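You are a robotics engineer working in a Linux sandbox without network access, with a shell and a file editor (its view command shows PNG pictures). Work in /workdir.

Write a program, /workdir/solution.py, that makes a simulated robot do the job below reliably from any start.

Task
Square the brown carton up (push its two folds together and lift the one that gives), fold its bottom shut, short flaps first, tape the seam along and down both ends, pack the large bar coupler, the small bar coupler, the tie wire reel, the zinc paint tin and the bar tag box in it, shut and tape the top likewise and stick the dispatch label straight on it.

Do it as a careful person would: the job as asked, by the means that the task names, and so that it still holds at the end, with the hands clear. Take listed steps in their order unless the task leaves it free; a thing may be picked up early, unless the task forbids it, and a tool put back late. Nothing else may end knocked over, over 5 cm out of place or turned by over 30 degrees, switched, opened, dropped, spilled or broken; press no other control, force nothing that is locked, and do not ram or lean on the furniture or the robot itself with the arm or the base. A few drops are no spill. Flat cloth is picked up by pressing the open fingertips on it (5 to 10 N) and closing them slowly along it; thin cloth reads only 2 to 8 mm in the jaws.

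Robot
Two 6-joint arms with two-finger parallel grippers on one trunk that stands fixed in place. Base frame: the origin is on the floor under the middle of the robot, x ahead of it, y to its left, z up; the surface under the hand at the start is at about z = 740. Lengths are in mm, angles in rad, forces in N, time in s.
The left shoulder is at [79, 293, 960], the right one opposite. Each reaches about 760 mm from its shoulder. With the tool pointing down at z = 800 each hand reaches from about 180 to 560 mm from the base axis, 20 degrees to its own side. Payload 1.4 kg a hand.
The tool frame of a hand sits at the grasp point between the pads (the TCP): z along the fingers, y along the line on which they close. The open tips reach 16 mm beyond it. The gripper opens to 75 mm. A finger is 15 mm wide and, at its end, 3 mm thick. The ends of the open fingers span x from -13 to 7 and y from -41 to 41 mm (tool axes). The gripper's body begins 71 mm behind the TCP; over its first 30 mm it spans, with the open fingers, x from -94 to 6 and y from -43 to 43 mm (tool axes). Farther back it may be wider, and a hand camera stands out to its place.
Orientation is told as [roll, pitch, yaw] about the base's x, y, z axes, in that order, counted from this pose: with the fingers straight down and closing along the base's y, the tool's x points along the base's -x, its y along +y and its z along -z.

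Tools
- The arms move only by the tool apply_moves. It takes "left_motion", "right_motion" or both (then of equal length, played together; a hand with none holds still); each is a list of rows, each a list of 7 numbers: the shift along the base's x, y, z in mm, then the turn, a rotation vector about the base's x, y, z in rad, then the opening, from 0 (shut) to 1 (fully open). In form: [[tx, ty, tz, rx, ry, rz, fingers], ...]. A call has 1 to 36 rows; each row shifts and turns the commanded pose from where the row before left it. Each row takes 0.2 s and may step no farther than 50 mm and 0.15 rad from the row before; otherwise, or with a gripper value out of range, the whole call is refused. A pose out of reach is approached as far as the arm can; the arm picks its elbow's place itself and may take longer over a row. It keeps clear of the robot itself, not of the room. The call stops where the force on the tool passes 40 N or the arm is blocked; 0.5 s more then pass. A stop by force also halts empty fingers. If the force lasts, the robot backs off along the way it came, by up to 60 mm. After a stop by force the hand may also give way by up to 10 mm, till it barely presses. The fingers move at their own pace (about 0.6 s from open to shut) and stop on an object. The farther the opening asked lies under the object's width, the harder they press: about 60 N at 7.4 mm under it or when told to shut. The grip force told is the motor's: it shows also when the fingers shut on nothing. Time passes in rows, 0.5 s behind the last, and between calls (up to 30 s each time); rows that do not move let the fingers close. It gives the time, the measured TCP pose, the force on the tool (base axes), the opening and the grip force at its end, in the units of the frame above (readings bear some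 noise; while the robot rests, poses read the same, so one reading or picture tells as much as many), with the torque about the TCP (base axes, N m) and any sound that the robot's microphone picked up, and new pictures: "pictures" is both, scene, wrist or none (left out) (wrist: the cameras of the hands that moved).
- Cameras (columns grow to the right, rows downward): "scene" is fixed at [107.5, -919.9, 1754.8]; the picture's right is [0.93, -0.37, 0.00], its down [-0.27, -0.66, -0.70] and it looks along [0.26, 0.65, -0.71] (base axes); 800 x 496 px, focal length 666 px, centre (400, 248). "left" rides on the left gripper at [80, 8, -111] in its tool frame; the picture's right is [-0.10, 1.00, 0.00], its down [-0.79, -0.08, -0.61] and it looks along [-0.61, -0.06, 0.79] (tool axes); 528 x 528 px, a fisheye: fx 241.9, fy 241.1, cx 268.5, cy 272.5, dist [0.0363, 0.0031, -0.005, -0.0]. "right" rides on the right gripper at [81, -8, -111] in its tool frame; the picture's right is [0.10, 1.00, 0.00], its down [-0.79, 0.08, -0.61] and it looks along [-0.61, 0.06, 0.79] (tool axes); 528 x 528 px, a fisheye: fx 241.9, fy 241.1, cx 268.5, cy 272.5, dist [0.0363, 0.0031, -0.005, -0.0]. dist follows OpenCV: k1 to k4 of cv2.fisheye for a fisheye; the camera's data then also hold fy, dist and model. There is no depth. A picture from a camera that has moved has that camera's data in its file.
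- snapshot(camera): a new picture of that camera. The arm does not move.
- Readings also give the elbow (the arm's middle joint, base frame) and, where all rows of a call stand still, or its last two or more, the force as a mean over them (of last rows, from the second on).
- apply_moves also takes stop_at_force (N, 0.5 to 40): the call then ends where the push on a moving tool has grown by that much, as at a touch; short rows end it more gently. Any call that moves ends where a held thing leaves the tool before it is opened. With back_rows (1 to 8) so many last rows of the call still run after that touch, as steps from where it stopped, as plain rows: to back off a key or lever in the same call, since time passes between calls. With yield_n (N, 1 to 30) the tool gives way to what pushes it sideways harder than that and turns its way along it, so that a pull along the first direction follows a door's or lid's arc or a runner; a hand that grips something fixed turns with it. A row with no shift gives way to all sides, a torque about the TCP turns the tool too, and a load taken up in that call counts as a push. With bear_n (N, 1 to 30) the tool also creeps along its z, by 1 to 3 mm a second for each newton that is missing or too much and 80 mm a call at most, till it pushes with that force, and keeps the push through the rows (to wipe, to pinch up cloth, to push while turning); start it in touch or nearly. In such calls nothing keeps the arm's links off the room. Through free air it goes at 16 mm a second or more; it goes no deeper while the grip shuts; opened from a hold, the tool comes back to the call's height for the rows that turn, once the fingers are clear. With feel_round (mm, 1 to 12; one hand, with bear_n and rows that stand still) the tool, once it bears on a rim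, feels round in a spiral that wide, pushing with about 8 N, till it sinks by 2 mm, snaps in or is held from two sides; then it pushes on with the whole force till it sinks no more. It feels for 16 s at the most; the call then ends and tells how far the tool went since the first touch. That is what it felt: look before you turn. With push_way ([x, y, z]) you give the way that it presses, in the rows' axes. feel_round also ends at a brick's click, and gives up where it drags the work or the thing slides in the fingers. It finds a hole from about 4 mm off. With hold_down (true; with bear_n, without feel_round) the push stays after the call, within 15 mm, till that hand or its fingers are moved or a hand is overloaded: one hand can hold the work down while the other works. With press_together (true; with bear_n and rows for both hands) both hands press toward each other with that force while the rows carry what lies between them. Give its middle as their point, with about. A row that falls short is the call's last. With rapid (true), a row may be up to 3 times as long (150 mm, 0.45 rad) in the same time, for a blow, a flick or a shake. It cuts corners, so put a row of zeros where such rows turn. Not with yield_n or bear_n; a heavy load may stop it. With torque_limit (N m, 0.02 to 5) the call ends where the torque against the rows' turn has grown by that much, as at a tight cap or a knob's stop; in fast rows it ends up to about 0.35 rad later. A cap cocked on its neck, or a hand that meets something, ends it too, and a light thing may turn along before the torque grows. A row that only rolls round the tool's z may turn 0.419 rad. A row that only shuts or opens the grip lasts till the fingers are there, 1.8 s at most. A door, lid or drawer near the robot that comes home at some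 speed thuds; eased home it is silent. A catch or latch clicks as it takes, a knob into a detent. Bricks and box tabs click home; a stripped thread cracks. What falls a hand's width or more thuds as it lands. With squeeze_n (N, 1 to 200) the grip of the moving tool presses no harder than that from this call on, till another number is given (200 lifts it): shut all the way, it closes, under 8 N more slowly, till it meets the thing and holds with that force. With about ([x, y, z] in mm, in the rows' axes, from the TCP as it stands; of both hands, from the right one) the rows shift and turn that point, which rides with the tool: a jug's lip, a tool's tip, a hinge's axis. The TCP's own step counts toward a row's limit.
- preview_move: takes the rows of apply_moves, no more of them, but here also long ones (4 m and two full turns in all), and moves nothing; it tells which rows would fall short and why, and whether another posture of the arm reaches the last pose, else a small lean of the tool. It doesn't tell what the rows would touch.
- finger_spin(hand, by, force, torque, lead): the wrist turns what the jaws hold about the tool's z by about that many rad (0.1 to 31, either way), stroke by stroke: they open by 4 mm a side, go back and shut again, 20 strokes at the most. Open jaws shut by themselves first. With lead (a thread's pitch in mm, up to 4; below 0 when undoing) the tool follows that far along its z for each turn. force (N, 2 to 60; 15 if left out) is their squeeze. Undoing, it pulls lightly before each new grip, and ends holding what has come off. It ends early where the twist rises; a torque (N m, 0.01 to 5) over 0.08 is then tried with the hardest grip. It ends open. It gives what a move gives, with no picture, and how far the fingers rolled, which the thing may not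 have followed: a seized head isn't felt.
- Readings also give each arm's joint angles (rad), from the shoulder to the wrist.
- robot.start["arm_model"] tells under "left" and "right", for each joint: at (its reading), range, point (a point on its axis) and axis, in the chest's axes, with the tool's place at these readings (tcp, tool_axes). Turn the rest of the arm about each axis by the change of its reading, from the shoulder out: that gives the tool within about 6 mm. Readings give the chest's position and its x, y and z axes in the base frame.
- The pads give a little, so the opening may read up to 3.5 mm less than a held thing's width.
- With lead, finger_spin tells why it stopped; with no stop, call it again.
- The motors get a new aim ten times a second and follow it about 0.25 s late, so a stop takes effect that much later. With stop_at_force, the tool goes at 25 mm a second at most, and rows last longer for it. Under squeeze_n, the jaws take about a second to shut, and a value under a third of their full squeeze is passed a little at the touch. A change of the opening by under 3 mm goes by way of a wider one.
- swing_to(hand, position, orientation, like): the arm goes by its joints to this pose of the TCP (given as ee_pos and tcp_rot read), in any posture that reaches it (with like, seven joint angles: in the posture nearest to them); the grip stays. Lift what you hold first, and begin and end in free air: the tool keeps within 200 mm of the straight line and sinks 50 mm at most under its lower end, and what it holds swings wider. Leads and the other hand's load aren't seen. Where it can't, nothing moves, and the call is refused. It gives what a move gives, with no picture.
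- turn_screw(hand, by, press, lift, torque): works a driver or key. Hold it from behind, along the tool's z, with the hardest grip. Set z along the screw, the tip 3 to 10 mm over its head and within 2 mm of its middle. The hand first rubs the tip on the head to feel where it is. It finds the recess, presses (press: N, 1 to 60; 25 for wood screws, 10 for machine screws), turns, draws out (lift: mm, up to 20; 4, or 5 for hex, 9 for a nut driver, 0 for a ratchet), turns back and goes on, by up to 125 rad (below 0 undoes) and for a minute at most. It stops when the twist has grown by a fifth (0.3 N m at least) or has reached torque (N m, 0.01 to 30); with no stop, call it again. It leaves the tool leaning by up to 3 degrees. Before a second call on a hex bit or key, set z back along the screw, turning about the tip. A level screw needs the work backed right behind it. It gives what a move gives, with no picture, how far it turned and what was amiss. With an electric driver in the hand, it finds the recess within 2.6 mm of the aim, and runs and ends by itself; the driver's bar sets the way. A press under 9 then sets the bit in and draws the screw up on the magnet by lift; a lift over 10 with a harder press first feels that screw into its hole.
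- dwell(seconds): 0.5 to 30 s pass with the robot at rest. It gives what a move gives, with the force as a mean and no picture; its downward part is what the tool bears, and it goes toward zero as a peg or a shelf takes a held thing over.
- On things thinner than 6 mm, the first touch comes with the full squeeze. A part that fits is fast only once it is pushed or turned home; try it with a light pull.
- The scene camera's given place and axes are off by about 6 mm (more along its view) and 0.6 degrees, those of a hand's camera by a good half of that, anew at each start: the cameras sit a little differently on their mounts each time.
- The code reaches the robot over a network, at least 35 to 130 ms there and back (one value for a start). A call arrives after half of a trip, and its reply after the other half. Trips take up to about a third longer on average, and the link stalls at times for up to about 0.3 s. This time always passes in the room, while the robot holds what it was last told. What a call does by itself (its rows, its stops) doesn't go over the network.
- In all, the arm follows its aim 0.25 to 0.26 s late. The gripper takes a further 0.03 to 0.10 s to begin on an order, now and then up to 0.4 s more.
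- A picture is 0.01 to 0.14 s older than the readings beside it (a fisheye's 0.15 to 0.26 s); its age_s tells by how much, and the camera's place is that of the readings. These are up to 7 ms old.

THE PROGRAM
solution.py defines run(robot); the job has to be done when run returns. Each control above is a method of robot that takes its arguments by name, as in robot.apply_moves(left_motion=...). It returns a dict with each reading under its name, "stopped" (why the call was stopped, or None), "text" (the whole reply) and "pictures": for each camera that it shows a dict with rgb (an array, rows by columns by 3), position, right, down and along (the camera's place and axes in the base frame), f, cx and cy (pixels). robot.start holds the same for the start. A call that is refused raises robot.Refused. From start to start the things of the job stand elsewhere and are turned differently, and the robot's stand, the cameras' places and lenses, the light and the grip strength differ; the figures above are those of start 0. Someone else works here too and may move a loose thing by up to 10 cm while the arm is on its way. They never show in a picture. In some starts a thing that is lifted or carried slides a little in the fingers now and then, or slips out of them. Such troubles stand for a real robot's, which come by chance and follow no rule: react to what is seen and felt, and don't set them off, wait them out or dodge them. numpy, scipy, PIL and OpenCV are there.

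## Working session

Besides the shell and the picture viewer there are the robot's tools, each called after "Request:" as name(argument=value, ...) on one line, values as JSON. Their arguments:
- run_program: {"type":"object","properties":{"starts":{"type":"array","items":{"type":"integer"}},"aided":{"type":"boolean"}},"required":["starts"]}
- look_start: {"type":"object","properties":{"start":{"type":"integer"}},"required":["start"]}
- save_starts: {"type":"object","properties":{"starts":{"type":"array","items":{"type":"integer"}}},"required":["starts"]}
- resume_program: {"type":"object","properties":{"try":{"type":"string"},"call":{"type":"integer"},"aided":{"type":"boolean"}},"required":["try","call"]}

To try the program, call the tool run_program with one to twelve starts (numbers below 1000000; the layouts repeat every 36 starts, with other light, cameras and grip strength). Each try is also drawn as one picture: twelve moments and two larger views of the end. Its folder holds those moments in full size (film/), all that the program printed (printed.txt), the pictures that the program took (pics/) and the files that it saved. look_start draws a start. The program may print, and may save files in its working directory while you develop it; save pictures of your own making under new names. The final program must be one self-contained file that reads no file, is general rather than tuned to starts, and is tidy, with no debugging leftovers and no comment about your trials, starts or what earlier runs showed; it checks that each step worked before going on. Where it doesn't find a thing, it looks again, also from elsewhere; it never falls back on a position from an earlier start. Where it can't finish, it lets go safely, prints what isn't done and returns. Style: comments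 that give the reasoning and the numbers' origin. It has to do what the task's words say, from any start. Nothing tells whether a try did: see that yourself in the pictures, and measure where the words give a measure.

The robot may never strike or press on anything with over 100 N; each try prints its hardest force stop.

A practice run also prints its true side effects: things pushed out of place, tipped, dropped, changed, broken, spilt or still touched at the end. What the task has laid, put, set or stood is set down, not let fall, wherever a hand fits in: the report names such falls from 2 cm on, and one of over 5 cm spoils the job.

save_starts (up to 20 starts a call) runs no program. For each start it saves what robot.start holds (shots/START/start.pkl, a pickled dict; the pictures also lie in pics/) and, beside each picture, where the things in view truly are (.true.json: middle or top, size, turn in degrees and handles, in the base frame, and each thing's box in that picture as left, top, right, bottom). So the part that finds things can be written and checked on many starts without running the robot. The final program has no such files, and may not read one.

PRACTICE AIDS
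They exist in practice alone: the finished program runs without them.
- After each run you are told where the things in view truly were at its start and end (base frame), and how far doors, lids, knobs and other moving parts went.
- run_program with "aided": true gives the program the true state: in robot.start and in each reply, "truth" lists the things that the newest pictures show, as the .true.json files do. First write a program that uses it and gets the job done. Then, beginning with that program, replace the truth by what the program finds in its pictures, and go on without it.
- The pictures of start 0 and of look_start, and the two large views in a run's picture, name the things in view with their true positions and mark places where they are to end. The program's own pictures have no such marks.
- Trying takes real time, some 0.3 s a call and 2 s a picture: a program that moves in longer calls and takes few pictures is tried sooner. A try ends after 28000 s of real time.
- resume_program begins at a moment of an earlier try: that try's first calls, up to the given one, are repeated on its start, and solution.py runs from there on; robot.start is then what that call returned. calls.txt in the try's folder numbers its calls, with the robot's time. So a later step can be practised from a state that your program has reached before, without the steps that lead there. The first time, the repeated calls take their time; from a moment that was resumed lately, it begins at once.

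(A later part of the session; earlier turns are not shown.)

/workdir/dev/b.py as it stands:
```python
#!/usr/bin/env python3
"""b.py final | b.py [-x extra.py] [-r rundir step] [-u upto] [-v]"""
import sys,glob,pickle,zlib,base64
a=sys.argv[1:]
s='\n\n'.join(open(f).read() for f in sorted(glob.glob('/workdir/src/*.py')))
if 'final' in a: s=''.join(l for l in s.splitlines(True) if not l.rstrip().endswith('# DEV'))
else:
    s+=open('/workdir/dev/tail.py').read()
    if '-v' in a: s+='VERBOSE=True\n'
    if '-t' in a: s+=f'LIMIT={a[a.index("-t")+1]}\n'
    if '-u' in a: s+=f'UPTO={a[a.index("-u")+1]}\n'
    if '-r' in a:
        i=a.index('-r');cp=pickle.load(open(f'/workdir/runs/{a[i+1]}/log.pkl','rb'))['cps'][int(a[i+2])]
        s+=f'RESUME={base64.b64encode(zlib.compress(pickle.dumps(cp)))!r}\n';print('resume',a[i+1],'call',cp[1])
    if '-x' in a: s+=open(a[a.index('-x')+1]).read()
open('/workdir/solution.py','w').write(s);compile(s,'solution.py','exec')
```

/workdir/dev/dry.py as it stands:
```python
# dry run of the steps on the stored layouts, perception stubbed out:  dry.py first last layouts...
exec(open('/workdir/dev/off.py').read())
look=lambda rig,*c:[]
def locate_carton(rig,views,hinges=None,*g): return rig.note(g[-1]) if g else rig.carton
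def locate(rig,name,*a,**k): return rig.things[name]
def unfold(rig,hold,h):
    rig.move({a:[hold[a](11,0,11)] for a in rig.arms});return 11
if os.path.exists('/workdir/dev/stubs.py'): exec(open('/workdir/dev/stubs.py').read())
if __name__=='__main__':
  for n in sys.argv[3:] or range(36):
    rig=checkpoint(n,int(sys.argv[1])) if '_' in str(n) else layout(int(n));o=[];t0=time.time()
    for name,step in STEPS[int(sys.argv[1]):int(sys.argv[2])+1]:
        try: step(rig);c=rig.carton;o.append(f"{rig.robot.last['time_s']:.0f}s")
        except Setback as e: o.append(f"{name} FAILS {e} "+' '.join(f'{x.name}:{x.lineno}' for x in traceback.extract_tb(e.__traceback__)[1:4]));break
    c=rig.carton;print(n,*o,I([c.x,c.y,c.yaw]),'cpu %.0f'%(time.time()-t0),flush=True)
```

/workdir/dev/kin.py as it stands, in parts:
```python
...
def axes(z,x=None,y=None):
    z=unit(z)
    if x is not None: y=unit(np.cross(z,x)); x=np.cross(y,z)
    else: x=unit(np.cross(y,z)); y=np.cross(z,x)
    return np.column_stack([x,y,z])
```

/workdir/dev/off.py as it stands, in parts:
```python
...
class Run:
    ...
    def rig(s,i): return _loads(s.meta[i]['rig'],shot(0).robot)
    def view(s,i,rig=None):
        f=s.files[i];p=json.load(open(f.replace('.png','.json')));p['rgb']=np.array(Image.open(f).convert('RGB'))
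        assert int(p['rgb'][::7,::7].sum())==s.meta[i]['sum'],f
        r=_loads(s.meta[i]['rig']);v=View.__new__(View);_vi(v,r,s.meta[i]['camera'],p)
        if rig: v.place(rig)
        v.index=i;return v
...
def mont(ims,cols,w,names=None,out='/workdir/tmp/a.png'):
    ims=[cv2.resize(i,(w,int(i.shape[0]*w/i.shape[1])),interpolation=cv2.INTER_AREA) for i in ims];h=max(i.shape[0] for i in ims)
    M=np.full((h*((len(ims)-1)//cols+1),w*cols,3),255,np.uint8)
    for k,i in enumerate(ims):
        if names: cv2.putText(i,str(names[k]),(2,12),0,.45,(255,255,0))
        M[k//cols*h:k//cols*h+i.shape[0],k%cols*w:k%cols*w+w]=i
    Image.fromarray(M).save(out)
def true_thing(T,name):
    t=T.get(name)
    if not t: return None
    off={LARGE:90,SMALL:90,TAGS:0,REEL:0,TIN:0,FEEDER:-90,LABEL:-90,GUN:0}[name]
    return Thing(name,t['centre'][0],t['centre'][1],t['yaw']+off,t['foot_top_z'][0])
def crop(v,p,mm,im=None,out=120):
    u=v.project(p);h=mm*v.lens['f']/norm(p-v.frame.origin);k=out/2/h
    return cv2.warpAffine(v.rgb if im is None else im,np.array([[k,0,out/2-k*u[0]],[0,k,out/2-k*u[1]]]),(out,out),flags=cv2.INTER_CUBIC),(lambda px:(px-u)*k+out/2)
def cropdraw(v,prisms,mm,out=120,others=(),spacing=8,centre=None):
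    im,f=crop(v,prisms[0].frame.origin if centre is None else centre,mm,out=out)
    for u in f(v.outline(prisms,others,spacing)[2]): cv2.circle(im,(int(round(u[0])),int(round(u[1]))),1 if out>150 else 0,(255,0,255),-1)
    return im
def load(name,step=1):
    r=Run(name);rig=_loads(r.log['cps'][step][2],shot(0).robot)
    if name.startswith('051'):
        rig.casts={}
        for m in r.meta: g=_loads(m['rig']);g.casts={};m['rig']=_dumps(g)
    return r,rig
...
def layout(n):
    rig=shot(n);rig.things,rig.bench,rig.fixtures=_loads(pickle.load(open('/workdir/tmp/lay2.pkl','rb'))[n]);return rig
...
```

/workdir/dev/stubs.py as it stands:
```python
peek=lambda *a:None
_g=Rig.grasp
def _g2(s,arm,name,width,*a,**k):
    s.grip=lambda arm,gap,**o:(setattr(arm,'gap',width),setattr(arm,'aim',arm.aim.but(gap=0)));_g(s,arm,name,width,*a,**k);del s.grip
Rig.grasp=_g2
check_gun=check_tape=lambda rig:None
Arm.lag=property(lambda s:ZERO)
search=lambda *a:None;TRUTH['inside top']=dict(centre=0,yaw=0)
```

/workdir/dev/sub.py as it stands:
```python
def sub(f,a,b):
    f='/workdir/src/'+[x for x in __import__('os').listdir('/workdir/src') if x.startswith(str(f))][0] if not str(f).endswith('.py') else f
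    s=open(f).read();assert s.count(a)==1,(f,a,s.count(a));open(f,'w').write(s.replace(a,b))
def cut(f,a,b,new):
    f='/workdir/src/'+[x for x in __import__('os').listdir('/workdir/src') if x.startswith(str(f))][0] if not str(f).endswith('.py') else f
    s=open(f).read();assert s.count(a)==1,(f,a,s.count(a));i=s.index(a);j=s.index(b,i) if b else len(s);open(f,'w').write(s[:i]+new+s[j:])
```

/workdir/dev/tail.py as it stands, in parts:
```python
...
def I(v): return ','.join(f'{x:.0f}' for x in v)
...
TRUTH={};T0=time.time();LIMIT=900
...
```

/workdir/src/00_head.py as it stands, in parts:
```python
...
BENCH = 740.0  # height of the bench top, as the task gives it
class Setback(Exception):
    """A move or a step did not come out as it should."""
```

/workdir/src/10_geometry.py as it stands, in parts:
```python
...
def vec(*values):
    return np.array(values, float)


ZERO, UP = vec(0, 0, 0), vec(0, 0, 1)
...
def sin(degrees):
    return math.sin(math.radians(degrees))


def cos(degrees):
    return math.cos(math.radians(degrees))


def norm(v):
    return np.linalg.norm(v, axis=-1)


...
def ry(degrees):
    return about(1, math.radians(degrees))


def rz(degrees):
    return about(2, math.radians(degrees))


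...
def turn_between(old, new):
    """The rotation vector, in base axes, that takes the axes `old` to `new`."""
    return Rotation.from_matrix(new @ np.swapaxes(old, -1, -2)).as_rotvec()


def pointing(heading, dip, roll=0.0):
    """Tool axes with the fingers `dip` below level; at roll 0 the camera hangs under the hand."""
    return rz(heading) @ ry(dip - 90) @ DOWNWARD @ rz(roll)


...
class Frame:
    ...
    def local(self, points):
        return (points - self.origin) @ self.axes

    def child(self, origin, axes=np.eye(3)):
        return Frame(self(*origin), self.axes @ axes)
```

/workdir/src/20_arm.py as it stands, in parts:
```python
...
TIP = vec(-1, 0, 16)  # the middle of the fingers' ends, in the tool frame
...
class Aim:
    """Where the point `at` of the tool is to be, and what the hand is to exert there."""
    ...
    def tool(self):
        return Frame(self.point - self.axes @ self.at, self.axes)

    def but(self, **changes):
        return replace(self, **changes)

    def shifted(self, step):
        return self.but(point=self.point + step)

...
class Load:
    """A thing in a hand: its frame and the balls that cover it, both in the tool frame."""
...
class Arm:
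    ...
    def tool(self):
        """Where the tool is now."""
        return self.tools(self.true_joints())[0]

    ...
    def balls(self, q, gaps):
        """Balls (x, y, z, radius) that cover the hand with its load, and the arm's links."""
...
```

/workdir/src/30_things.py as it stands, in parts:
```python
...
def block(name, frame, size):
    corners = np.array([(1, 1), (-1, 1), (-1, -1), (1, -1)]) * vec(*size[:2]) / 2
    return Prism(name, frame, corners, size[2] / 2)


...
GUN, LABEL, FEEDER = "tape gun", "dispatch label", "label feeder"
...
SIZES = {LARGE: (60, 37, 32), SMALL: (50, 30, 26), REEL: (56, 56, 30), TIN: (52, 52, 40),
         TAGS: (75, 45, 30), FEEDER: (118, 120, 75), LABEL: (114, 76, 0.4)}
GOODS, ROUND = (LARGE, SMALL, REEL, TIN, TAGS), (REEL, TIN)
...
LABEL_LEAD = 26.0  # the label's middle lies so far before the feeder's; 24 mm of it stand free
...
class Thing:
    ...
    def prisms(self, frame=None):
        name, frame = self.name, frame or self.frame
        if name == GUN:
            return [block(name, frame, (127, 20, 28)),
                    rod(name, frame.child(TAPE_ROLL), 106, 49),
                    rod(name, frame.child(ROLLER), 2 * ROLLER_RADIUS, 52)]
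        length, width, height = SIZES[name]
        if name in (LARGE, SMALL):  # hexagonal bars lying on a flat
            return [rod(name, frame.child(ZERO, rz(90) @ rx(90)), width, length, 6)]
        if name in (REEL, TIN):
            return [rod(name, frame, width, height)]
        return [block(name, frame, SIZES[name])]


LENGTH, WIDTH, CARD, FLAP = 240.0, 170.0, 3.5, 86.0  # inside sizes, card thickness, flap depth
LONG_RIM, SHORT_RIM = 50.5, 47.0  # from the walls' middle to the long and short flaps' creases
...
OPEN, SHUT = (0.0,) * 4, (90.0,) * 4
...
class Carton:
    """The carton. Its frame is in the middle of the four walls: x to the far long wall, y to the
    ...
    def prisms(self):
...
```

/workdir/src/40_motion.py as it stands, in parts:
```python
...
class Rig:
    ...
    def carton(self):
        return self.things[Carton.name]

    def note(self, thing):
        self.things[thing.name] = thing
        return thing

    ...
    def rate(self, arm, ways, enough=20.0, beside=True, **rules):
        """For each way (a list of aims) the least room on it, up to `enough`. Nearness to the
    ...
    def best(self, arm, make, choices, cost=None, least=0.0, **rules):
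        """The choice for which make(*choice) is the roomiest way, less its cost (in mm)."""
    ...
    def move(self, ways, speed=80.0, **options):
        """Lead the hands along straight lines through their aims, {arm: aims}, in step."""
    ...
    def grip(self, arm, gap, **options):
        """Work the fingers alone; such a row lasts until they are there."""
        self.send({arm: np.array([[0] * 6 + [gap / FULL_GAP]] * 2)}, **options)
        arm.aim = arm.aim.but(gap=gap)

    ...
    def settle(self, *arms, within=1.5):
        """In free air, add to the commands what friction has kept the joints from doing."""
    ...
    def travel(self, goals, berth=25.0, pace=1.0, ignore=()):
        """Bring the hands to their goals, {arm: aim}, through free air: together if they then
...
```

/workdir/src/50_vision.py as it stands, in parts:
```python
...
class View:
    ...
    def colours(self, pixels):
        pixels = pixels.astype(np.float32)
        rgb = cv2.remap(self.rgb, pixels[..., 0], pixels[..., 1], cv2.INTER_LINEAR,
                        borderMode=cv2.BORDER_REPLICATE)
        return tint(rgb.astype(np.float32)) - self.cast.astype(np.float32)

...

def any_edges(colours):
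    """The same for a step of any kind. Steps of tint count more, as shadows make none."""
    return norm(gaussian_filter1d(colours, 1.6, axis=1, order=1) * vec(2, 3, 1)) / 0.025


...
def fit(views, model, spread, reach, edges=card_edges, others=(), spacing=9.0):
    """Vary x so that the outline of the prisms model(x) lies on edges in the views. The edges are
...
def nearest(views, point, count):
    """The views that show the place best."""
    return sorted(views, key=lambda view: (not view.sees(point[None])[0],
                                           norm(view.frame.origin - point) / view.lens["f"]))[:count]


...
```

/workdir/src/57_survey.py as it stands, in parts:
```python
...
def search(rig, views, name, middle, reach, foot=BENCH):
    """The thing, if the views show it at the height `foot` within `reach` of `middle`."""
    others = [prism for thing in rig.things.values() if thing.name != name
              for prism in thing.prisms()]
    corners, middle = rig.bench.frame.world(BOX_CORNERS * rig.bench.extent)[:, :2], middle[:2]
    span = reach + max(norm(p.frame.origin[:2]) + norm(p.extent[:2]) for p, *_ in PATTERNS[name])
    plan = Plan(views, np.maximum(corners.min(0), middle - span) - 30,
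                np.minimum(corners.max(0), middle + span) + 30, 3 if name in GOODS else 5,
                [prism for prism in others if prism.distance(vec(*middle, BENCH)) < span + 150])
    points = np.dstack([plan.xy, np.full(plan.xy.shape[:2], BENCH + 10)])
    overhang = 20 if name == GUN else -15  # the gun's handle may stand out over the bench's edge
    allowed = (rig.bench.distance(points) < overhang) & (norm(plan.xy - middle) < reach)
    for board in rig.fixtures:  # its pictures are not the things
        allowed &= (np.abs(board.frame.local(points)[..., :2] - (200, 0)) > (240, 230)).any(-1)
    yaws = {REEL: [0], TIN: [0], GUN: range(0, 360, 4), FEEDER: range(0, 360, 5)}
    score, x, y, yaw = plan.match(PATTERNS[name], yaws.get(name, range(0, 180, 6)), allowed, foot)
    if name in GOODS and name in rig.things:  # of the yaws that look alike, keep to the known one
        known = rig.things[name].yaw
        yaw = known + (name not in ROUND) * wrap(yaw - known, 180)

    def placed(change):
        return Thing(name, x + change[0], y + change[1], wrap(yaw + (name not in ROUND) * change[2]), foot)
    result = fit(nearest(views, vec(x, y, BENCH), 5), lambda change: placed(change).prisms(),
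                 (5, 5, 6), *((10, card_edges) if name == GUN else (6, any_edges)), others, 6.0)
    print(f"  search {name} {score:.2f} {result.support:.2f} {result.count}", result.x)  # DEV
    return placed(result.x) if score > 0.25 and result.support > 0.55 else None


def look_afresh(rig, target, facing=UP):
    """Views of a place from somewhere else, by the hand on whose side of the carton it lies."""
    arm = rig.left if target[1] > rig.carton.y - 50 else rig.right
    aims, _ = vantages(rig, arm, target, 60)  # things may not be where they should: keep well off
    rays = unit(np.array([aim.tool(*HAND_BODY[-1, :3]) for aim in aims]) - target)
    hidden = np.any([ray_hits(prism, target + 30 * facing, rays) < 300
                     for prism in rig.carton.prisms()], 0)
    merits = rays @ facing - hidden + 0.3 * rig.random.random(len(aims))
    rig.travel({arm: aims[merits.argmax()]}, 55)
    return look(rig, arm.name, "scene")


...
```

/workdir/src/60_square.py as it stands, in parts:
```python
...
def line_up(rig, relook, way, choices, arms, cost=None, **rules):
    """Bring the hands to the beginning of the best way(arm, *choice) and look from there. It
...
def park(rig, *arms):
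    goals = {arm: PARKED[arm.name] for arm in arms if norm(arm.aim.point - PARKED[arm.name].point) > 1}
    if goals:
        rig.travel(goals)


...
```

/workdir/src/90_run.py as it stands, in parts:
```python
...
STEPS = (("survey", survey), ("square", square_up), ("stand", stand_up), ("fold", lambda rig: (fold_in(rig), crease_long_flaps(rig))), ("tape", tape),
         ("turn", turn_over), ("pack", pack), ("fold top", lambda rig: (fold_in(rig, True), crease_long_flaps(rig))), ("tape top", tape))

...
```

```bash
cd /workdir; cat > src/70_label.py <<'E'
# ---------------------------------------------------------------------------------------------
# Labelling
# ---------------------------------------------------------------------------------------------

LABEL_LENGTH = SIZES[LABEL][0]
PINCH = 17.0  # so much of the label's free end the fingers take
LABEL_ASIDE = 42.0  # from the seam to the label's middle: on one flap, as the board shows it


def strips(frame, bends=(0, 0)):
    """The label as three flat strips. Its frame is where it is pinched, with x along it away from
    the hand and z out of its printed face."""
    parts, hinge = [], frame.child((-PINCH, 0, 0))
    for bend in (0, *bends):
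        middle = hinge.child(ZERO, ry(bend)).child((LABEL_LENGTH / 6, 0, 0))
        parts.append(block(LABEL, middle, SIZES[LABEL] / vec(3, 1, 1)))
        hinge = middle.child((LABEL_LENGTH / 6, 0, 0))
    return parts


def paper_edges(colours):
    """How much each profile steps from white paper to something darker or warmer."""
    paper = colours[..., 2] - np.abs(colours[..., 0])
    return -gaussian_filter1d(paper, 1.6, axis=1, order=1) / 0.025


def fit_label(views, frame, droop=0.0):
    """The label's frame as the views show it, shifted and turned within its own plane; None if
    they do not show it. `droop` is the likely bend between its strips."""
    def moved(x):
        return frame.child((x[0], x[1], 0), rz(x[2]))
    result = fit(views, lambda x: strips(moved(x), x[3:] + (droop, droop / 4)),
                 (5, 5, 5, droop / 2 + 0.01, droop / 3 + 0.01), 12, paper_edges, spacing=4.0)
    print("  label", result.x, f"{result.support:.2f}", result.count, I(moved(result.x)(40, 0, 0)), I([math.degrees(math.atan2(*moved(result.x).axes[1::-1, 1]))]), {k: TRUTH.get(LABEL, {}).get(k) for k in ("centre", "yaw", "tilt", "foot_top_z")})  # DEV
    return moved(result.x) if result.support > 0.6 else None


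def at_label(frame, held, gap=0.0):
    return Aim(frame.origin, frame.axes @ held.axes.T, gap, at=held.origin)


def pinched(skew, roll):
    return Frame(TIP, pointing(skew, 0, roll).T)


def drawing_way(feeder, skew, dip, roll):
    """From where the camera sees the label, to its free end, and away with it."""
    frame = feeder.frame.child((LABEL_LEAD + LABEL_LENGTH / 2 - PINCH, 0, SIZES[FEEDER][2] / 2), rz(180))

    def at(back, up, steep, gap):
        return Aim(frame(-back, 0, up), frame.axes @ pointing(skew, steep, roll), gap)
    return [at(35, 60, 35, 24), at(28, 2, dip, 24), at(0, 0, dip, 24), at(25, 10, dip, 0),
            at(45, 85, 25, 0)]


def label_place(carton, side):
    """The frame of the label when it lies as it should, with its pinched end to the left."""
    return carton.frame.child((side * LABEL_ASIDE, LABEL_LENGTH / 2 - PINCH, LONG_RIM + CARD / 2), rz(-90))


def laying_way(carton, held, side, slope):
    """The hanging end touches down at its place. The hand then swings down around that end, so
    that the label unrolls on the card, and at last draws its sticky lower finger out."""
    place, free = label_place(carton, side), LABEL_LENGTH - PINCH

    def at(angle, back=0, up=0, gap=0):
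        arc = (free - (free - 2) * cos(angle) - back, 0, (free - 2) * sin(angle) + up)
        return at_label(place.child(arc, ry(slope)), held, gap)
    hanging, low = slope + 14, slope / 4.5
    return [at(hanging, up=45), at(hanging, up=14), *map(at, np.linspace(hanging, low, 7)),
            at(low, up=4, gap=12), at(low, 40, 4, 12), at(low, 60, 50, 12)]


LAYING_CHOICES = list(itertools.product((-1, 1), (32, 36, 40, 45)))


def laying_cost(side, slope):
    return side + slope


def dab(frame, along, across, heading, dip, roll):
    """The shut fingertips press a spot of the label on."""
    aim = Aim(frame(along - PINCH, across, 1), pointing(heading, dip, roll))
    return [aim.shifted(14 * UP), aim, aim.but(force=-7 * UP)]


DAB_CHOICES = list(itertools.product(range(30, 91, 15), (50, 60, 70), range(-90, 91, 30)))


def fetch_label(rig):
    left = rig.left

    def way(_, *choice):
        return drawing_way(rig.things[FEEDER], *choice)

    def relook(views):
        locate(rig, FEEDER, views)

    # Only such pinches count with which the label can be laid, too.
    choices = [(skew, dip, roll) for skew in range(-30, 31, 10) for roll in (-90, 90)
               if rig.rate(left, [laying_way(rig.carton, pinched(skew, roll), *choice)
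                                  for choice in LAYING_CHOICES], touch=("carton",), beside=False).max() > 3
               for dip in (8, 14, 20, 26)]
    skew, dip, roll = line_up(rig, relook, way, choices, [left],
                              lambda skew, dip, roll: abs(skew) / 3 + dip / 4, touch=(FEEDER,))[left]
    print("  pinch", skew, dip, roll, rig.things[FEEDER], TRUTH.get(FEEDER))  # DEV
    aims = way(left, skew, dip, roll)
    rig.move({left: aims[1:2]})
    rig.settle(left)
    rig.move({left: aims[2:3]}, 35)
    rig.grip(left, 0)
    peek("left")  # DEV
    held = pinched(skew, roll)
    left.load = Load(LABEL, held, np.vstack([strip.balls() for strip in strips(held, (18, 4))]), 0, ZERO)
    rig.move({left: aims[3:]}, 45)


def stick_label(rig):
    left, right = rig.arms
    if not left.load:
        fetch_label(rig)

    def way(_, *choice):
        return laying_way(rig.carton, left.load.frame, *choice)

    side, slope = line_up(rig, lambda views: locate_carton(rig, views + look(rig, "scene")), way,
                          LAYING_CHOICES, [left], laying_cost, touch=("carton",))[left]
    print("  lay", side, slope)  # DEV
    hanging = left.tool.child(left.load.frame.origin, left.load.frame.axes)
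    seen = fit_label(look_afresh(rig, hanging(40, 0, -10), hanging.axes[:, 2], right), hanging, 17)
    if seen is None:
        raise Setback("the label is not in the fingers")
    left.load = replace(left.load, frame=Frame(left.tool.local(seen.origin), left.tool.axes.T @ seen.axes))
    aims, place = way(left, side, slope), label_place(rig.carton, side)
    pose = rig.best(right, lambda *choice: dab(place, 95, 0, *choice) + dab(place, 60, 0, *choice),
                    DAB_CHOICES, lambda heading, dip, roll: (abs(roll) / 3 - dip) / 5, least=-8,
                    touch=("carton",), beside=False)
    print("  dab", pose)  # DEV
    rig.travel({right: dab(place, 150, 0, *pose)[0].shifted(25 * UP)})
    rig.move({left: aims[:2]})
    rig.settle(left)
    rig.move({left: aims[2:-3]}, 35)
    peek("right", "scene")  # DEV
    print("   ", TRUTH.get(LABEL))  # DEV
    first, second = dab(place, 95, 0, *pose), dab(place, 60, 0, *pose)
    rig.move({right: first + first[::-1] + second}, 60)
    rig.grip(left, aims[-1].gap)
    left.load = None
    rig.move({left: aims[-3:]}, 35)
    peek("left", "scene")  # DEV
    print("   ", TRUTH.get(LABEL))  # DEV
    park(rig, left)
    dabs = [dab(place, along, across, *pose) for across in (0, -27, 27) for along in (30, 10, 57, 84, 104)]
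    rig.move({right: second[::-1] + [aim for each in dabs for aim in each + each[::-1]]})
    rig.move({right: [right.aim.shifted(40 * UP)]})
    seen = fit_label(look_afresh(rig, place(40, 0, 0), UP, right), place)
    if seen is None or norm(turn_between(place.axes, seen.axes)) > math.radians(5):
        raise Setback("the label does not lie straight")
E
python3 - <<'E'
exec(open('/workdir/dev/sub.py').read())
sub(57,'def look_afresh(rig, target, facing=UP):','def look_afresh(rig, target, facing=UP, arm=None):')
sub(57,'    arm = rig.left if target[1] > rig.carton.y - 50 else rig.right','    arm = arm or (rig.left if target[1] > rig.carton.y - 50 else rig.right)')
sub(90,'("tape top", tape))','("tape top", tape), ("label", stick_label))')
E
cat >> dev/stubs.py <<'E'
fit_label=lambda views,frame,*a:frame
E
python3 dev/dry.py 8 9 073_start2 && python3 dev/b.py -r 073_start2 8
```

```text
  gun 14
  grasp tape gun 20.0 of 20
  shut (30, 45)
  steady (0, 40, -50, 65, -60)
  roller 25,-149,39 ['snap']
  roller 26,-113,108 ['snap']
  roller -8,-75,53 ['snap']
  roller 4,142,63 ['snap']
  roller 2,176,37 ['snap']
  gun back 35,14
  pinch -20 20 -90 Thing(name='label feeder', x=np.float64(576.5157116971387), y=np.float64(71.36667032331792), yaw=np.float64(-176.49349319019427), foot=740.0) None
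073_start2 94s label FAILS the left hand has no room (-4 mm at best) stick_label:126 line_up:9 best:145 464,-136,5 cpu 5
resume 073_start2 call 360
```

```bash
cd /workdir; python3 - <<'E'
exec(open('/workdir/dev/sub.py').read())
sub(70,'laying_cost, touch=("carton",))','laying_cost, touch=("carton", *GOODS))')
E
cat > tmp/t.py <<'E'
exec(open('/workdir/dev/off.py').read())
for n in (1,2,16,29,12,0,22,11,6):
  for cy in (-140,-175):
    rig=layout(n);rig.note(Carton(465,cy,5,False,90,SHUT,SHUT))
    for g in GOODS: rig.things.pop(g)
    L=rig.left;print(n,cy,end=': ')
    for roll in(-90,90):
        for skew in range(-30,31,10):
            a=rig.rate(L,[laying_way(rig.carton,pinched(skew,roll),*c) for c in LAYING_CHOICES],touch=('carton',),beside=False).max()
            b=rig.rate(L,[drawing_way(rig.things[FEEDER],skew,d,roll) for d in(8,14,20,26)],touch=(FEEDER,),beside=False)
            print(f'{max(a,-9):3.0f}/{max(b.max(),-9):<3.0f}',end='')
        print(end=' | ')
    print()
E
python3 tmp/t.py
```

```text
1 -140:  -9/19   5/20  18/19  20/-9  20/-9  20/-9  20/-9  |  -9/20  -9/20  -9/11  -9/-5  -9/-9  11/-9  11/-9  | 
1 -175:  -9/19  -9/20  15/19  20/-9  20/-9  20/-9  20/-9  |  -9/20  -9/20  -9/20  -9/20   8/12  12/-2  14/-9  | 
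2 -140:  -9/19   5/20  18/20  20/10  20/-9  20/-9  20/-9  |  -9/20  -9/20  -9/17  -9/1   -9/-9  11/-9  11/-9  | 
2 -175:  -9/19  -9/20  15/20  20/13  20/-9  20/-9  20/-9  |  -9/20  -9/20  -9/20  -9/20   8/18  12/4   14/-7  | 
16 -140:  -9/19   5/20  18/14  20/4   20/4   20/-9  20/-9  |  -9/20  -9/18  -9/1   -9/-9  -9/-9  11/-9  11/-9  | 
16 -175:  -9/19  -9/20  15/20  20/20  20/4   20/-9  20/-9  |  -9/20  -9/20  -9/20  -9/19   8/3   12/-9  14/-9  | 
29 -140:  -9/19   5/9   18/4   20/4   20/-9  20/-9  20/-9  |  -9/-1  -9/-9  -9/-9  -9/-9  -9/-9  11/-9  11/-9  | 
29 -175:  -9/19  -9/20  15/15  20/4   20/-9  20/-9  20/-9  |  -9/20  -9/16  -9/-2  -9/-9   8/-9  12/-9  14/-9  | 
12 -140:  -9/19   5/20  18/20  20/20  20/14  20/4   20/4   |  -9/14  -9/20  -9/20  -9/15  -9/-2  11/-9  11/-9  | 
12 -175:  -9/19  -9/20  15/20  20/20  20/20  20/20  20/5   |  -9/14  -9/20  -9/20  -9/20   8/20  12/17  14/-1  | 
0 -140:  -9/19   5/20  18/20  20/20  20/20  20/20  20/20  |  -9/-9  -9/14  -9/20  -9/20  -9/20  11/20  11/19  | 
0 -175:  -9/19  -9/20  15/20  20/20  20/20  20/20  20/20  |  -9/-9  -9/14  -9/20  -9/20   8/20  12/20  14/19  | 
22 -140:  -9/19   5/20  18/20  20/20  20/20  20/20  20/20  |  -9/-9  -9/-9  -9/20  -9/20  -9/20  11/20  11/19  | 
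22 -175:  -9/19  -9/20  15/20  20/20  20/20  20/20  20/20  |  -9/-9  -9/-9  -9/20  -9/20   8/20  12/20  14/19  | 
11 -140:  -9/19   5/20  18/20  20/20  20/20  20/6   20/-9  |  -9/20  -9/20  -9/20  -9/20  -9/20  11/20  11/19  | 
11 -175:  -9/19  -9/20  15/20  20/20  20/20  20/6   20/-9  |  -9/20  -9/20  -9/20  -9/20   8/20  12/20  14/19  | 
6 -140:  -9/19   5/20  18/20  20/20  20/20  20/20  20/8   |  -9/13  -9/20  -9/20  -9/20  -9/20  11/20  11/19  | 
6 -175:  -9/19  -9/20  15/20  20/20  20/20  20/20  20/8   |  -9/13  -9/20  -9/20  -9/20   8/20  12/20  14/19  | 
```

```bash
cd /workdir; python3 - <<'E'
exec(open('/workdir/dev/sub.py').read())
cut(70,'def pinched(skew, roll):','def drawing_way','')
sub(70,'def drawing_way(feeder, skew, dip, roll):','def drawing_way(feeder, skew, dip):')
sub(70,'pointing(skew, steep, roll)','pointing(skew, steep, -90)')
cut(70,'    # Only such pinches count','    print("  pinch"','''    skew, dip = line_up(rig, relook, way, DRAWING_CHOICES, [left],
                        lambda skew, dip: abs(skew) / 3 + dip / 4, touch=(FEEDER,))[left]
''')
sub(70,'print("  pinch", skew, dip, roll,','print("  pinch", skew, dip,')
sub(70,'way(left, skew, dip, roll)','way(left, skew, dip)')
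sub(70,'held = pinched(skew, roll)','held = Frame(TIP, pointing(skew, 0, -90).T)')
sub(70,'def label_place(','DRAWING_CHOICES = list(itertools.product((-15, -10, -5, 0, 10), (8, 14, 20, 26)))\n\n\ndef label_place(')
E
python3 dev/dry.py 8 9 073_start2 | tail -4 && python3 dev/b.py -r 073_start2 8
```

```text
  dab (30, 70, 0)
    None
    None
073_start2 94s 181s 464,-136,5 cpu 6
resume 073_start2 call 360
```

Request:
resume_program(try="073_start2", call=360, aided=true)

```text
start 2: the program ran to its end; ended at 827 s after 76 calls; force stops 0; side effects: none; picture: runs/078_start2/film.png
truly, at the start (base frame, mm): brown carton middle [410.0, -145.0, 742.0], turned -90.0 degrees; large bar coupler middle [311.0, 214.0, 756.0], turned -173.0 degrees; brown carton inside top [365.0, -145.0, 828.0], turned -90.0 degrees; small bar coupler middle [423.0, 61.0, 753.0], turned 125.0 degrees; tie wire reel middle [285.0, 31.0, 755.0], turned -175.0 degrees; zinc paint tin middle [405.0, 250.0, 760.0], turned 73.0 degrees; bar tag box middle [418.0, 147.0, 755.0], turned -172.0 degrees; dispatch label middle [555.0, 70.0, 815.0], turned -90.0 degrees; brown carton left bottom flap middle [320.0, -110.0, 749.0], turned to 0.0 degrees (shut 90.0, open 0.0); brown carton front bottom flap middle [316.0, -145.0, 742.0], turned to 0.0 degrees (shut 90.0, open 0.0); brown carton left wall middle [410.0, -110.0, 749.0], turned to 2.0 degrees (shut 90.0, open 0.0); brown carton left top flap middle [500.0, -110.0, 749.0], turned to 0.0 degrees (shut 90.0, open 0.0); brown carton back bottom flap middle [316.0, -315.0, 752.0], turned to 0.0 degrees (shut 90.0, open 0.0); brown carton front top flap middle [504.0, -145.0, 742.0], turned to 0.0 degrees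 (shut 90.0, open 0.0); brown carton back wall middle [410.0, -315.0, 752.0], turned to 178.0 degrees (shut 90.0, open 0.0); brown carton back top flap middle [504.0, -315.0, 752.0], turned to 0.0 degrees (shut 90.0, open 0.0)
truly, at the end (base frame, mm): brown carton middle [553.0, -130.0, 792.0], turned -85.0 degrees; dispatch label middle [555.0, 70.0, 815.0], turned -90.0 degrees; label feeder middle [581.0, 70.0, 777.0], turned -90.0 degrees; brown carton right top flap middle [473.0, -216.0, 839.0], turned to 90.0 degrees (shut 90.0, open 0.0); brown carton right wall middle [477.0, -259.0, 792.0], turned to 89.8 degrees (shut 90.0, open 0.0); brown carton left top flap middle [460.0, -59.0, 839.0], turned to 90.0 degrees (shut 90.0, open 0.0); brown carton left wall middle [456.0, -16.0, 792.0], turned to 89.8 degrees (shut 90.0, open 0.0); brown carton front top flap middle [510.0, -133.0, 843.0], turned to 90.2 degrees (shut 90.0, open 0.0); brown carton back top flap middle [423.0, -141.0, 843.0], turned to 90.3 degrees (shut 90.0, open 0.0); red tape gun middle [459.0, -584.0, 769.0], turned 22.0 degrees; brown carton back wall middle [380.0, -145.0, 792.0], turned to 90.2 degrees (shut 90.0, open 0.0); leaflet middle [779.0, -250.0, 873.0], turned -90.0 degrees
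truly, parts that move: brown carton left bottom flap turns from 90 (shut) to 0 (open) degrees: 0 at the start, 0 to 89.7 on the way, 89.7 at the end; brown carton front bottom flap turns from 90 (shut) to 0 (open) degrees: 0 at the start, 0 to 90 on the way, 90 at the end; brown carton left wall turns from 90 (shut) to 0 (open) degrees: 2 at the start, 2 to 89.8 on the way, 89.8 at the end; brown carton left top flap turns from 90 (shut) to 0 (open) degrees: 0 at the start, 0 to 90.1 on the way, 90 at the end; brown carton back bottom flap turns from 90 (shut) to 0 (open) degrees: 0 at the start, 0 to 90 on the way, 90 at the end; brown carton front top flap turns from 90 (shut) to 0 (open) degrees: 0 at the start, 0 to 90.3 on the way, 90.2 at the end; brown carton back wall turns from 90 (shut) to 0 (open) degrees: 178 at the start, 90.2 to 178 on the way, 90.2 at the end; brown carton back top flap turns from 90 (shut) to 0 (open) degrees: 0 at the start, 0 to 90.3 on the way, 90.3 at the end
```

```bash
cd /workdir; dev/o
```

```text
# 078_start2
== 8 tape top call 360 t 651.5 pics 0 cpu 0 wall 0
  search tape gun 0.60 0.73 117 [-2.5  2.2  1. ]
  gun 14
  grasp tape gun 21.8 of 20
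  match 0.85 0.95 320 [ 465.5 -136.4    4.8   90.2   90.    90.    40.7   42.2] [-2.  -2.4  0.5  0.5]
  shut (30, 45)
  in hand [ 0.4 -2.3  1.4] 0.8095238095238095
  steady (-30, 40, -60, 65, -60)
  roller -2,-141,7 ['snap']
   ** 377  {'heard': 'rip, rip'}
  roller 1,-110,70 ['rip, rip']
   ** 379  {'heard': 'rip, rip'}
  roller 1,-75,68 ['rip, rip']
   ** 382  {'heard': 'rip, rip, rip, rip'}
   ** 385  {'heard': 'rip'}
  roller -0,139,42 ['rip']
   ** 388  {'heard': 'rip'}
  roller -0,170,18 ['rip']
   ** 393  {'heard': 'snap'}
  search tape gun 0.59 0.78 245 [-2.7 -0.9  2.5]
  gun back 16,6
== 9 label call 407 t 771.5 pics 11 cpu 8 wall 236
  search label feeder 0.56 0.31 86 [-0.9 -0.9 -1.2]
  search label feeder 0.39 0.66 142 [-0.7 -7.7 -5.7]
  search label feeder 0.53 0.38 85 [ 0.9  2.7 -5. ]
  search label feeder 0.38 0.72 163 [-1.5  0.5 -0.2]
  search label feeder 0.56 0.33 87 [-0.2 -1.   1.8]
  search label feeder 0.39 0.58 122 [-0.9 -1.7 -0.8]
  search label feeder 0.54 0.23 87 [ 4.   0.3 -0.2]
  search label feeder 0.38 0.51 134 [ 0.9 -7.8 -3.5]
  search label feeder 0.42 0.30 142 [ 2.  -1.3  2.1]
  search label feeder 0.38 0.69 145 [ 2.4  2.3 -4.6]
SETBACK the thing does not stay in its place ['stick_label:2414', 'fetch_label:2397', 'line_up:1510']
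 433  l at 600,57,990 lag 2,-1,2 -0,-0,0 F -1,2,-1 gap 0.0
 433  r at 406,-373,971 lag -0,3,-1 0,0,1 F 0,-0,0 gap 0.0
      truth 467,-138,5,90 bbf=90? fbf=90? lbf=90? rbf=90? btf=90 ftf=90 ltf=90 rtf=90 bw=90 lw=90 rw=90
09:46
```

```bash
cd /workdir; cat > tmp/t.py <<'E'
exec(open('/workdir/dev/off.py').read())
r=Run('078_start2');ims=[];names=[]
print([(i,m['call'],m['camera']) for i,m in enumerate(r.meta)])
print(r.meta[-1]['truth'][FEEDER])
for i in (8,9,10):
    ims.append(crop(r.view(i),vec(465,-138,830),190,out=400)[0]);names.append(i)
for i in (11,12,13,14,15):
    v=r.view(i);t=true_thing(r.meta[-1]['truth'],FEEDER)
    ims.append(cropdraw(v,t.prisms(),130,400));names.append(i)
mont(ims,4,350,names)
E
python3 tmp/t.py
```

```text
[(0, 362, 'right'), (1, 369, 'left'), (2, 370, 'scene'), (3, 371, 'right'), (4, 399, 'right'), (5, 400, 'scene'), (6, 401, 'scene'), (7, 403, 'right'), (8, 404, 'scene'), (9, 406, 'left'), (10, 407, 'scene'), (11, 409, 'left'), (12, 411, 'left'), (13, 412, 'scene'), (14, 414, 'left'), (15, 416, 'left'), (16, 417, 'scene'), (17, 419, 'left'), (18, 421, 'left'), (19, 422, 'scene'), (20, 424, 'left'), (21, 426, 'left'), (22, 427, 'scene'), (23, 429, 'left'), (24, 430, 'scene'), (25, 432, 'left'), (26, 433, 'scene'), (27, 434, 'left'), (28, 435, 'right'), (29, 436, 'scene')]
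{'name': 'label feeder', 'centre': [581.0, 70.0, 777.0], 'size': [120.0, 118.0, 75.0], 'yaw': -90.0, 'tilt': 0, 'foot_top_z': [740.0, 815.0], 'call': 436}
```

View /workdir/tmp/a.png

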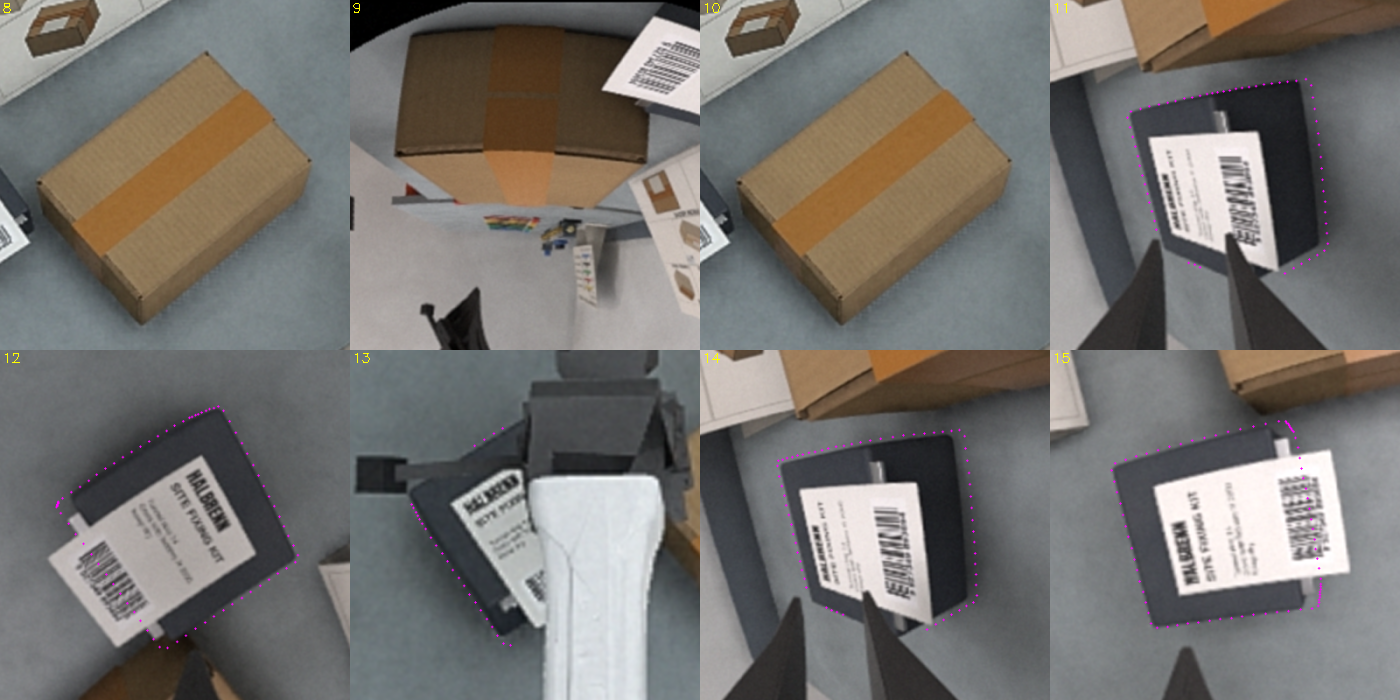

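```bash
cd /workdir; python3 - <<'E'
exec(open('/workdir/dev/sub.py').read())
s=open('/workdir/src/70_label.py').read();pe=s[s.index('def paper_edges'):s.index('def fit_label')]
sub(70,pe,'')
sub(50,'def any_edges(',pe+'def any_edges(')
sub(30,'''        return [block(name, frame, SIZES[name])]
''','''        label = block(name, frame.child((LABEL_LEAD, 0, height / 2)), SIZES[LABEL])
        return [block(name, frame, SIZES[name]), label][:1 + (name == FEEDER)]
''')
sub(57,'''    result = fit(nearest(views, vec(x, y, BENCH), 5), lambda change: placed(change).prisms(),
                 (5, 5, 6), *((10, card_edges) if name == GUN else (6, any_edges)), others, 6.0)
''','''    edges = {GUN: (10, card_edges), FEEDER: (12, paper_edges)}.get(name, (6, any_edges))
    result = fit(nearest(views, vec(x, y, BENCH), 5),
                 lambda change: placed(change).prisms()[name == FEEDER:], (5, 5, 6), *edges, others, 6.0)
''')
E
cat > tmp/t.py <<'E'
exec(open('/workdir/dev/off.py').read())
r=Run('078_start2')
for i in (11,12,14,15,17,18,20,21,23,25):
    v=r.view(i);rig=r.rig(i);t=search(rig,[v],FEEDER,vec(581,70,0),140);print(i,t and vec(t.x,t.y,t.yaw))
E
python3 tmp/t.py; python3 dev/b.py -r 078_start2 9
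```

```text
  search label feeder 0.57 1.00 53 [-4.4  3.6 -4.5]
11 [527.1  69.1   0.5]
  search label feeder 0.41 0.59 64 [-0.7 -5.3 -5. ]
12 [595.8  70.2 180. ]
  search label feeder 0.53 1.00 56 [-3.8  0.9 -4.7]
14 [527.7  71.4   0.3]
  search label feeder 0.37 1.00 64 [ 0.6  0.4 -4.9]
15 [ 582.1   70.9 -179.9]
  search label feeder 0.56 0.98 58 [-4.3  4.  -4.8]
17 [527.2  69.5   0.2]
  search label feeder 0.40 0.97 64 [-6.2 -0.8 -0.5]
18 [580.3  69.7 179.5]
  search label feeder 0.54 1.00 55 [-3.5  1.2 -4.5]
20 [528.   71.7   0.5]
  search label feeder 0.39 0.98 64 [-10.6  -4.5  -5.2]
21 [580.9  71.  179.8]
  search label feeder 0.42 0.58 64 [-0.2 -7.4 -4.5]
23 [ 596.3   73.1 -179.5]
  search label feeder 0.39 1.00 64 [ 4.6  0.8 -4.8]
25 [ 581.1   71.3 -179.8]
resume 078_start2 call 407
```

```bash
cd /workdir; python3 - <<'E'
exec(open('/workdir/dev/sub.py').read())
cut(50,'def paper_edges','def any_edges','''def paper_edges(colours):
    """The same from white to darker or warmer. The outermost step alone counts, not the print."""
    white = colours[..., 2] - np.abs(colours[..., 0])
    white = np.maximum.accumulate(white[:, ::-1], axis=1)[:, ::-1]
    return -gaussian_filter1d(white, 1.6, axis=1, order=1) / 0.025


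''')
sub(57,'(12, paper_edges)','(20, paper_edges)')
sub(57,'FEEDER: range(0, 360, 5)','FEEDER: range(90, 270, 5)')
E
python3 tmp/t.py; python3 dev/b.py -r 078_start2 9
```

```text
  search label feeder 0.51 1.00 53 [ 2.6 -0.9  0.5]
11 [ 579.1   69.6 -179.5]
  search label feeder 0.41 0.98 64 [-14.4  -5.4  -5.1]
12 [582.1  70.1 179.9]
  search label feeder 0.51 1.00 56 [3.2 1.2 0.2]
14 [ 579.7   71.7 -179.8]
  search label feeder 0.37 1.00 64 [ 0.6  0.4 -5. ]
15 [ 582.1   70.9 -180. ]
  search label feeder 0.51 1.00 57 [ 2.7 -0.7  0.1]
17 [ 579.2   69.7 -179.9]
  search label feeder 0.40 0.97 64 [-6.2 -0.8 -0.5]
18 [580.3  69.7 179.5]
  search label feeder 0.50 1.00 55 [3.5 1.6 0.4]
20 [ 580.    72.1 -179.6]
  search label feeder 0.39 0.98 64 [-10.6  -4.5  -5.2]
21 [580.9  71.  179.8]
  search label feeder 0.42 1.00 64 [-13.8  -7.6  -4.7]
23 [ 582.7   72.9 -179.7]
  search label feeder 0.39 1.00 64 [ 4.6  0.8 -4.8]
25 [ 581.1   71.3 -179.8]
resume 078_start2 call 407
```

Request:
resume_program(try="078_start2", call=407, aided=true)

```text
start 2: the program ran to its end; ended at 860 s after 36 calls; force stops 0; side effects: none; picture: runs/079_start2/film.png
truly, at the start (base frame, mm): brown carton middle [410.0, -145.0, 742.0], turned -90.0 degrees; large bar coupler middle [311.0, 214.0, 756.0], turned -173.0 degrees; brown carton inside top [365.0, -145.0, 828.0], turned -90.0 degrees; small bar coupler middle [423.0, 61.0, 753.0], turned 125.0 degrees; tie wire reel middle [285.0, 31.0, 755.0], turned -175.0 degrees; zinc paint tin middle [405.0, 250.0, 760.0], turned 73.0 degrees; bar tag box middle [418.0, 147.0, 755.0], turned -172.0 degrees; dispatch label middle [555.0, 70.0, 815.0], turned -90.0 degrees; brown carton left bottom flap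 middle [320.0, -110.0, 749.0], turned to 0.0 degrees (shut 90.0, open 0.0); brown carton front bottom flap middle [316.0, -145.0, 742.0], turned to 0.0 degrees (shut 90.0, open 0.0); brown carton left wall middle [410.0, -110.0, 749.0], turned to 2.0 degrees (shut 90.0, open 0.0); brown carton left top flap middle [500.0, -110.0, 749.0], turned to 0.0 degrees (shut 90.0, open 0.0); brown carton back bottom flap middle [316.0, -315.0, 752.0], turned to 0.0 degrees (shut 90.0, open 0.0); brown carton front top flap middle [504.0, -145.0, 742.0], turned to 0.0 degrees (shut 90.0, open 0.0); brown carton back wall middle [410.0, -315.0, 752.0], turned to 178.0 degrees (shut 90.0, open 0.0); brown carton back top flap middle [504.0, -315.0, 752.0], turned to 0.0 degrees (shut 90.0, open 0.0)
truly, at the end (base frame, mm): brown carton middle [553.0, -129.0, 792.0], turned -85.0 degrees; dispatch label middle [426.0, -141.0, 845.0], turned -175.0 degrees; brown carton back top flap middle [423.0, -141.0, 843.0], turned to 90.2 degrees (shut 90.0, open 0.0); brown carton left top flap middle [459.0, -59.0, 839.0], turned to 89.9 degrees (shut 90.0, open 0.0); brown carton front top flap middle [510.0, -133.0, 843.0], turned to 90.1 degrees (shut 90.0, open 0.0); brown carton right top flap middle [473.0, -215.0, 839.0], turned to 89.9 degrees (shut 90.0, open 0.0); brown carton back wall middle [380.0, -145.0, 792.0], turned to 90.2 degrees (shut 90.0, open 0.0); brown carton left wall middle [455.0, -16.0, 792.0], turned to 89.8 degrees (shut 90.0, open 0.0); brown carton right wall middle [477.0, -258.0, 792.0], turned to 89.8 degrees (shut 90.0, open 0.0); label feeder middle [581.0, 70.0, 777.0], turned -90.0 degrees; leaflet middle [779.0, -250.0, 873.0], turned -90.0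 degrees
truly, parts that move: brown carton left bottom flap turns from 90 (shut) to 0 (open) degrees: 0 at the start, 0 to 89.7 on the way, 89.7 at the end; brown carton front bottom flap turns from 90 (shut) to 0 (open) degrees: 0 at the start, 0 to 90 on the way, 90 at the end; brown carton left wall turns from 90 (shut) to 0 (open) degrees: 2 at the start, 2 to 89.8 on the way, 89.8 at the end; brown carton left top flap turns from 90 (shut) to 0 (open) degrees: 0 at the start, 0 to 90.1 on the way, 89.9 at the end; brown carton back bottom flap turns from 90 (shut) to 0 (open) degrees: 0 at the start, 0 to 90 on the way, 90 at the end; brown carton front top flap turns from 90 (shut) to 0 (open) degrees: 0 at the start, 0 to 90.3 on the way, 90.1 at the end; brown carton back wall turns from 90 (shut) to 0 (open) degrees: 178 at the start, 90.2 to 178 on the way, 90.2 at the end; brown carton back top flap turns from 90 (shut) to 0 (open) degrees: 0 at the start, 0 to 90.3 on the way, 90.2 at the end
```

```bash
cd /workdir; dev/o
```

```text
# 079_start2
== 9 label call 407 t 771.8 pics 0 cpu 1 wall 0
  search label feeder 0.51 1.00 56 [ 2.6 -0.8  0.5]
  pinch -5 26 Thing(name='label feeder', x=np.float64(579.6107011935565), y=np.float64(71.01558124334365), yaw=np.float64(-179.4984386464996), foot=740.0) {'name': 'label feeder', 'centre': [581.0, 70
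      truth 467,-138,5,90 bbf=90? fbf=90? lbf=90 rbf=90? btf=90 ftf=90 ltf=90 rtf=90 bw=90 lw=90 rw=90
  match 0.90 0.95 255 [ 466.4 -136.4    4.7   90.2   90.    90.    90.    90. ] [-2.1 -0.9 -0.6  0. ]
  lay -1 36
  label [ 2.5 -3.5 -1.6 -6.7 -1.1] 1.00 112 422,-168,939 3 {'centre': [423.0, -163.0, 933.0], 'yaw': -176.0, 'tilt': 48, 'foot_top_z': [893.0, 974.0]}
  dab (30, 70, 0)
      truth 467,-138,5,90 bbf=90? fbf=90? lbf=90 rbf=90? btf=90 ftf=90 ltf=90 rtf=90 bw=90 lw=90 rw=90
    {'name': 'dispatch label', 'centre': [426.0, -145.0, 857.0], 'size': [76.0, 114.0, 0.0], 'yaw': -175.0, 'tilt': 1, 'foot_top_z': [845.0, 870.0], 'call': 428}
      truth 467,-137,5,90 bbf=90? fbf=90? lbf=90 rbf=90? btf=90 ftf=90 ltf=90 rtf=90 bw=90 lw=90 rw=90
    {'name': 'dispatch label', 'centre': [426.0, -141.0, 846.0], 'size': [76.0, 114.0, 0.0], 'yaw': -175.0, 'tilt': 0, 'foot_top_z': [844.0, 848.0], 'call': 433}
  label [-1.  -0.5 -0.  -0.  -0. ] 1.00 124 424,-139,844 5 {'centre': [426.0, -141.0, 845.0], 'yaw': -175.0, 'tilt': 0, 'foot_top_z': [845.0, 845.0]}
== 10 END call 443 t 859.5 pics 12 cpu 3 wall 145
09:53
```

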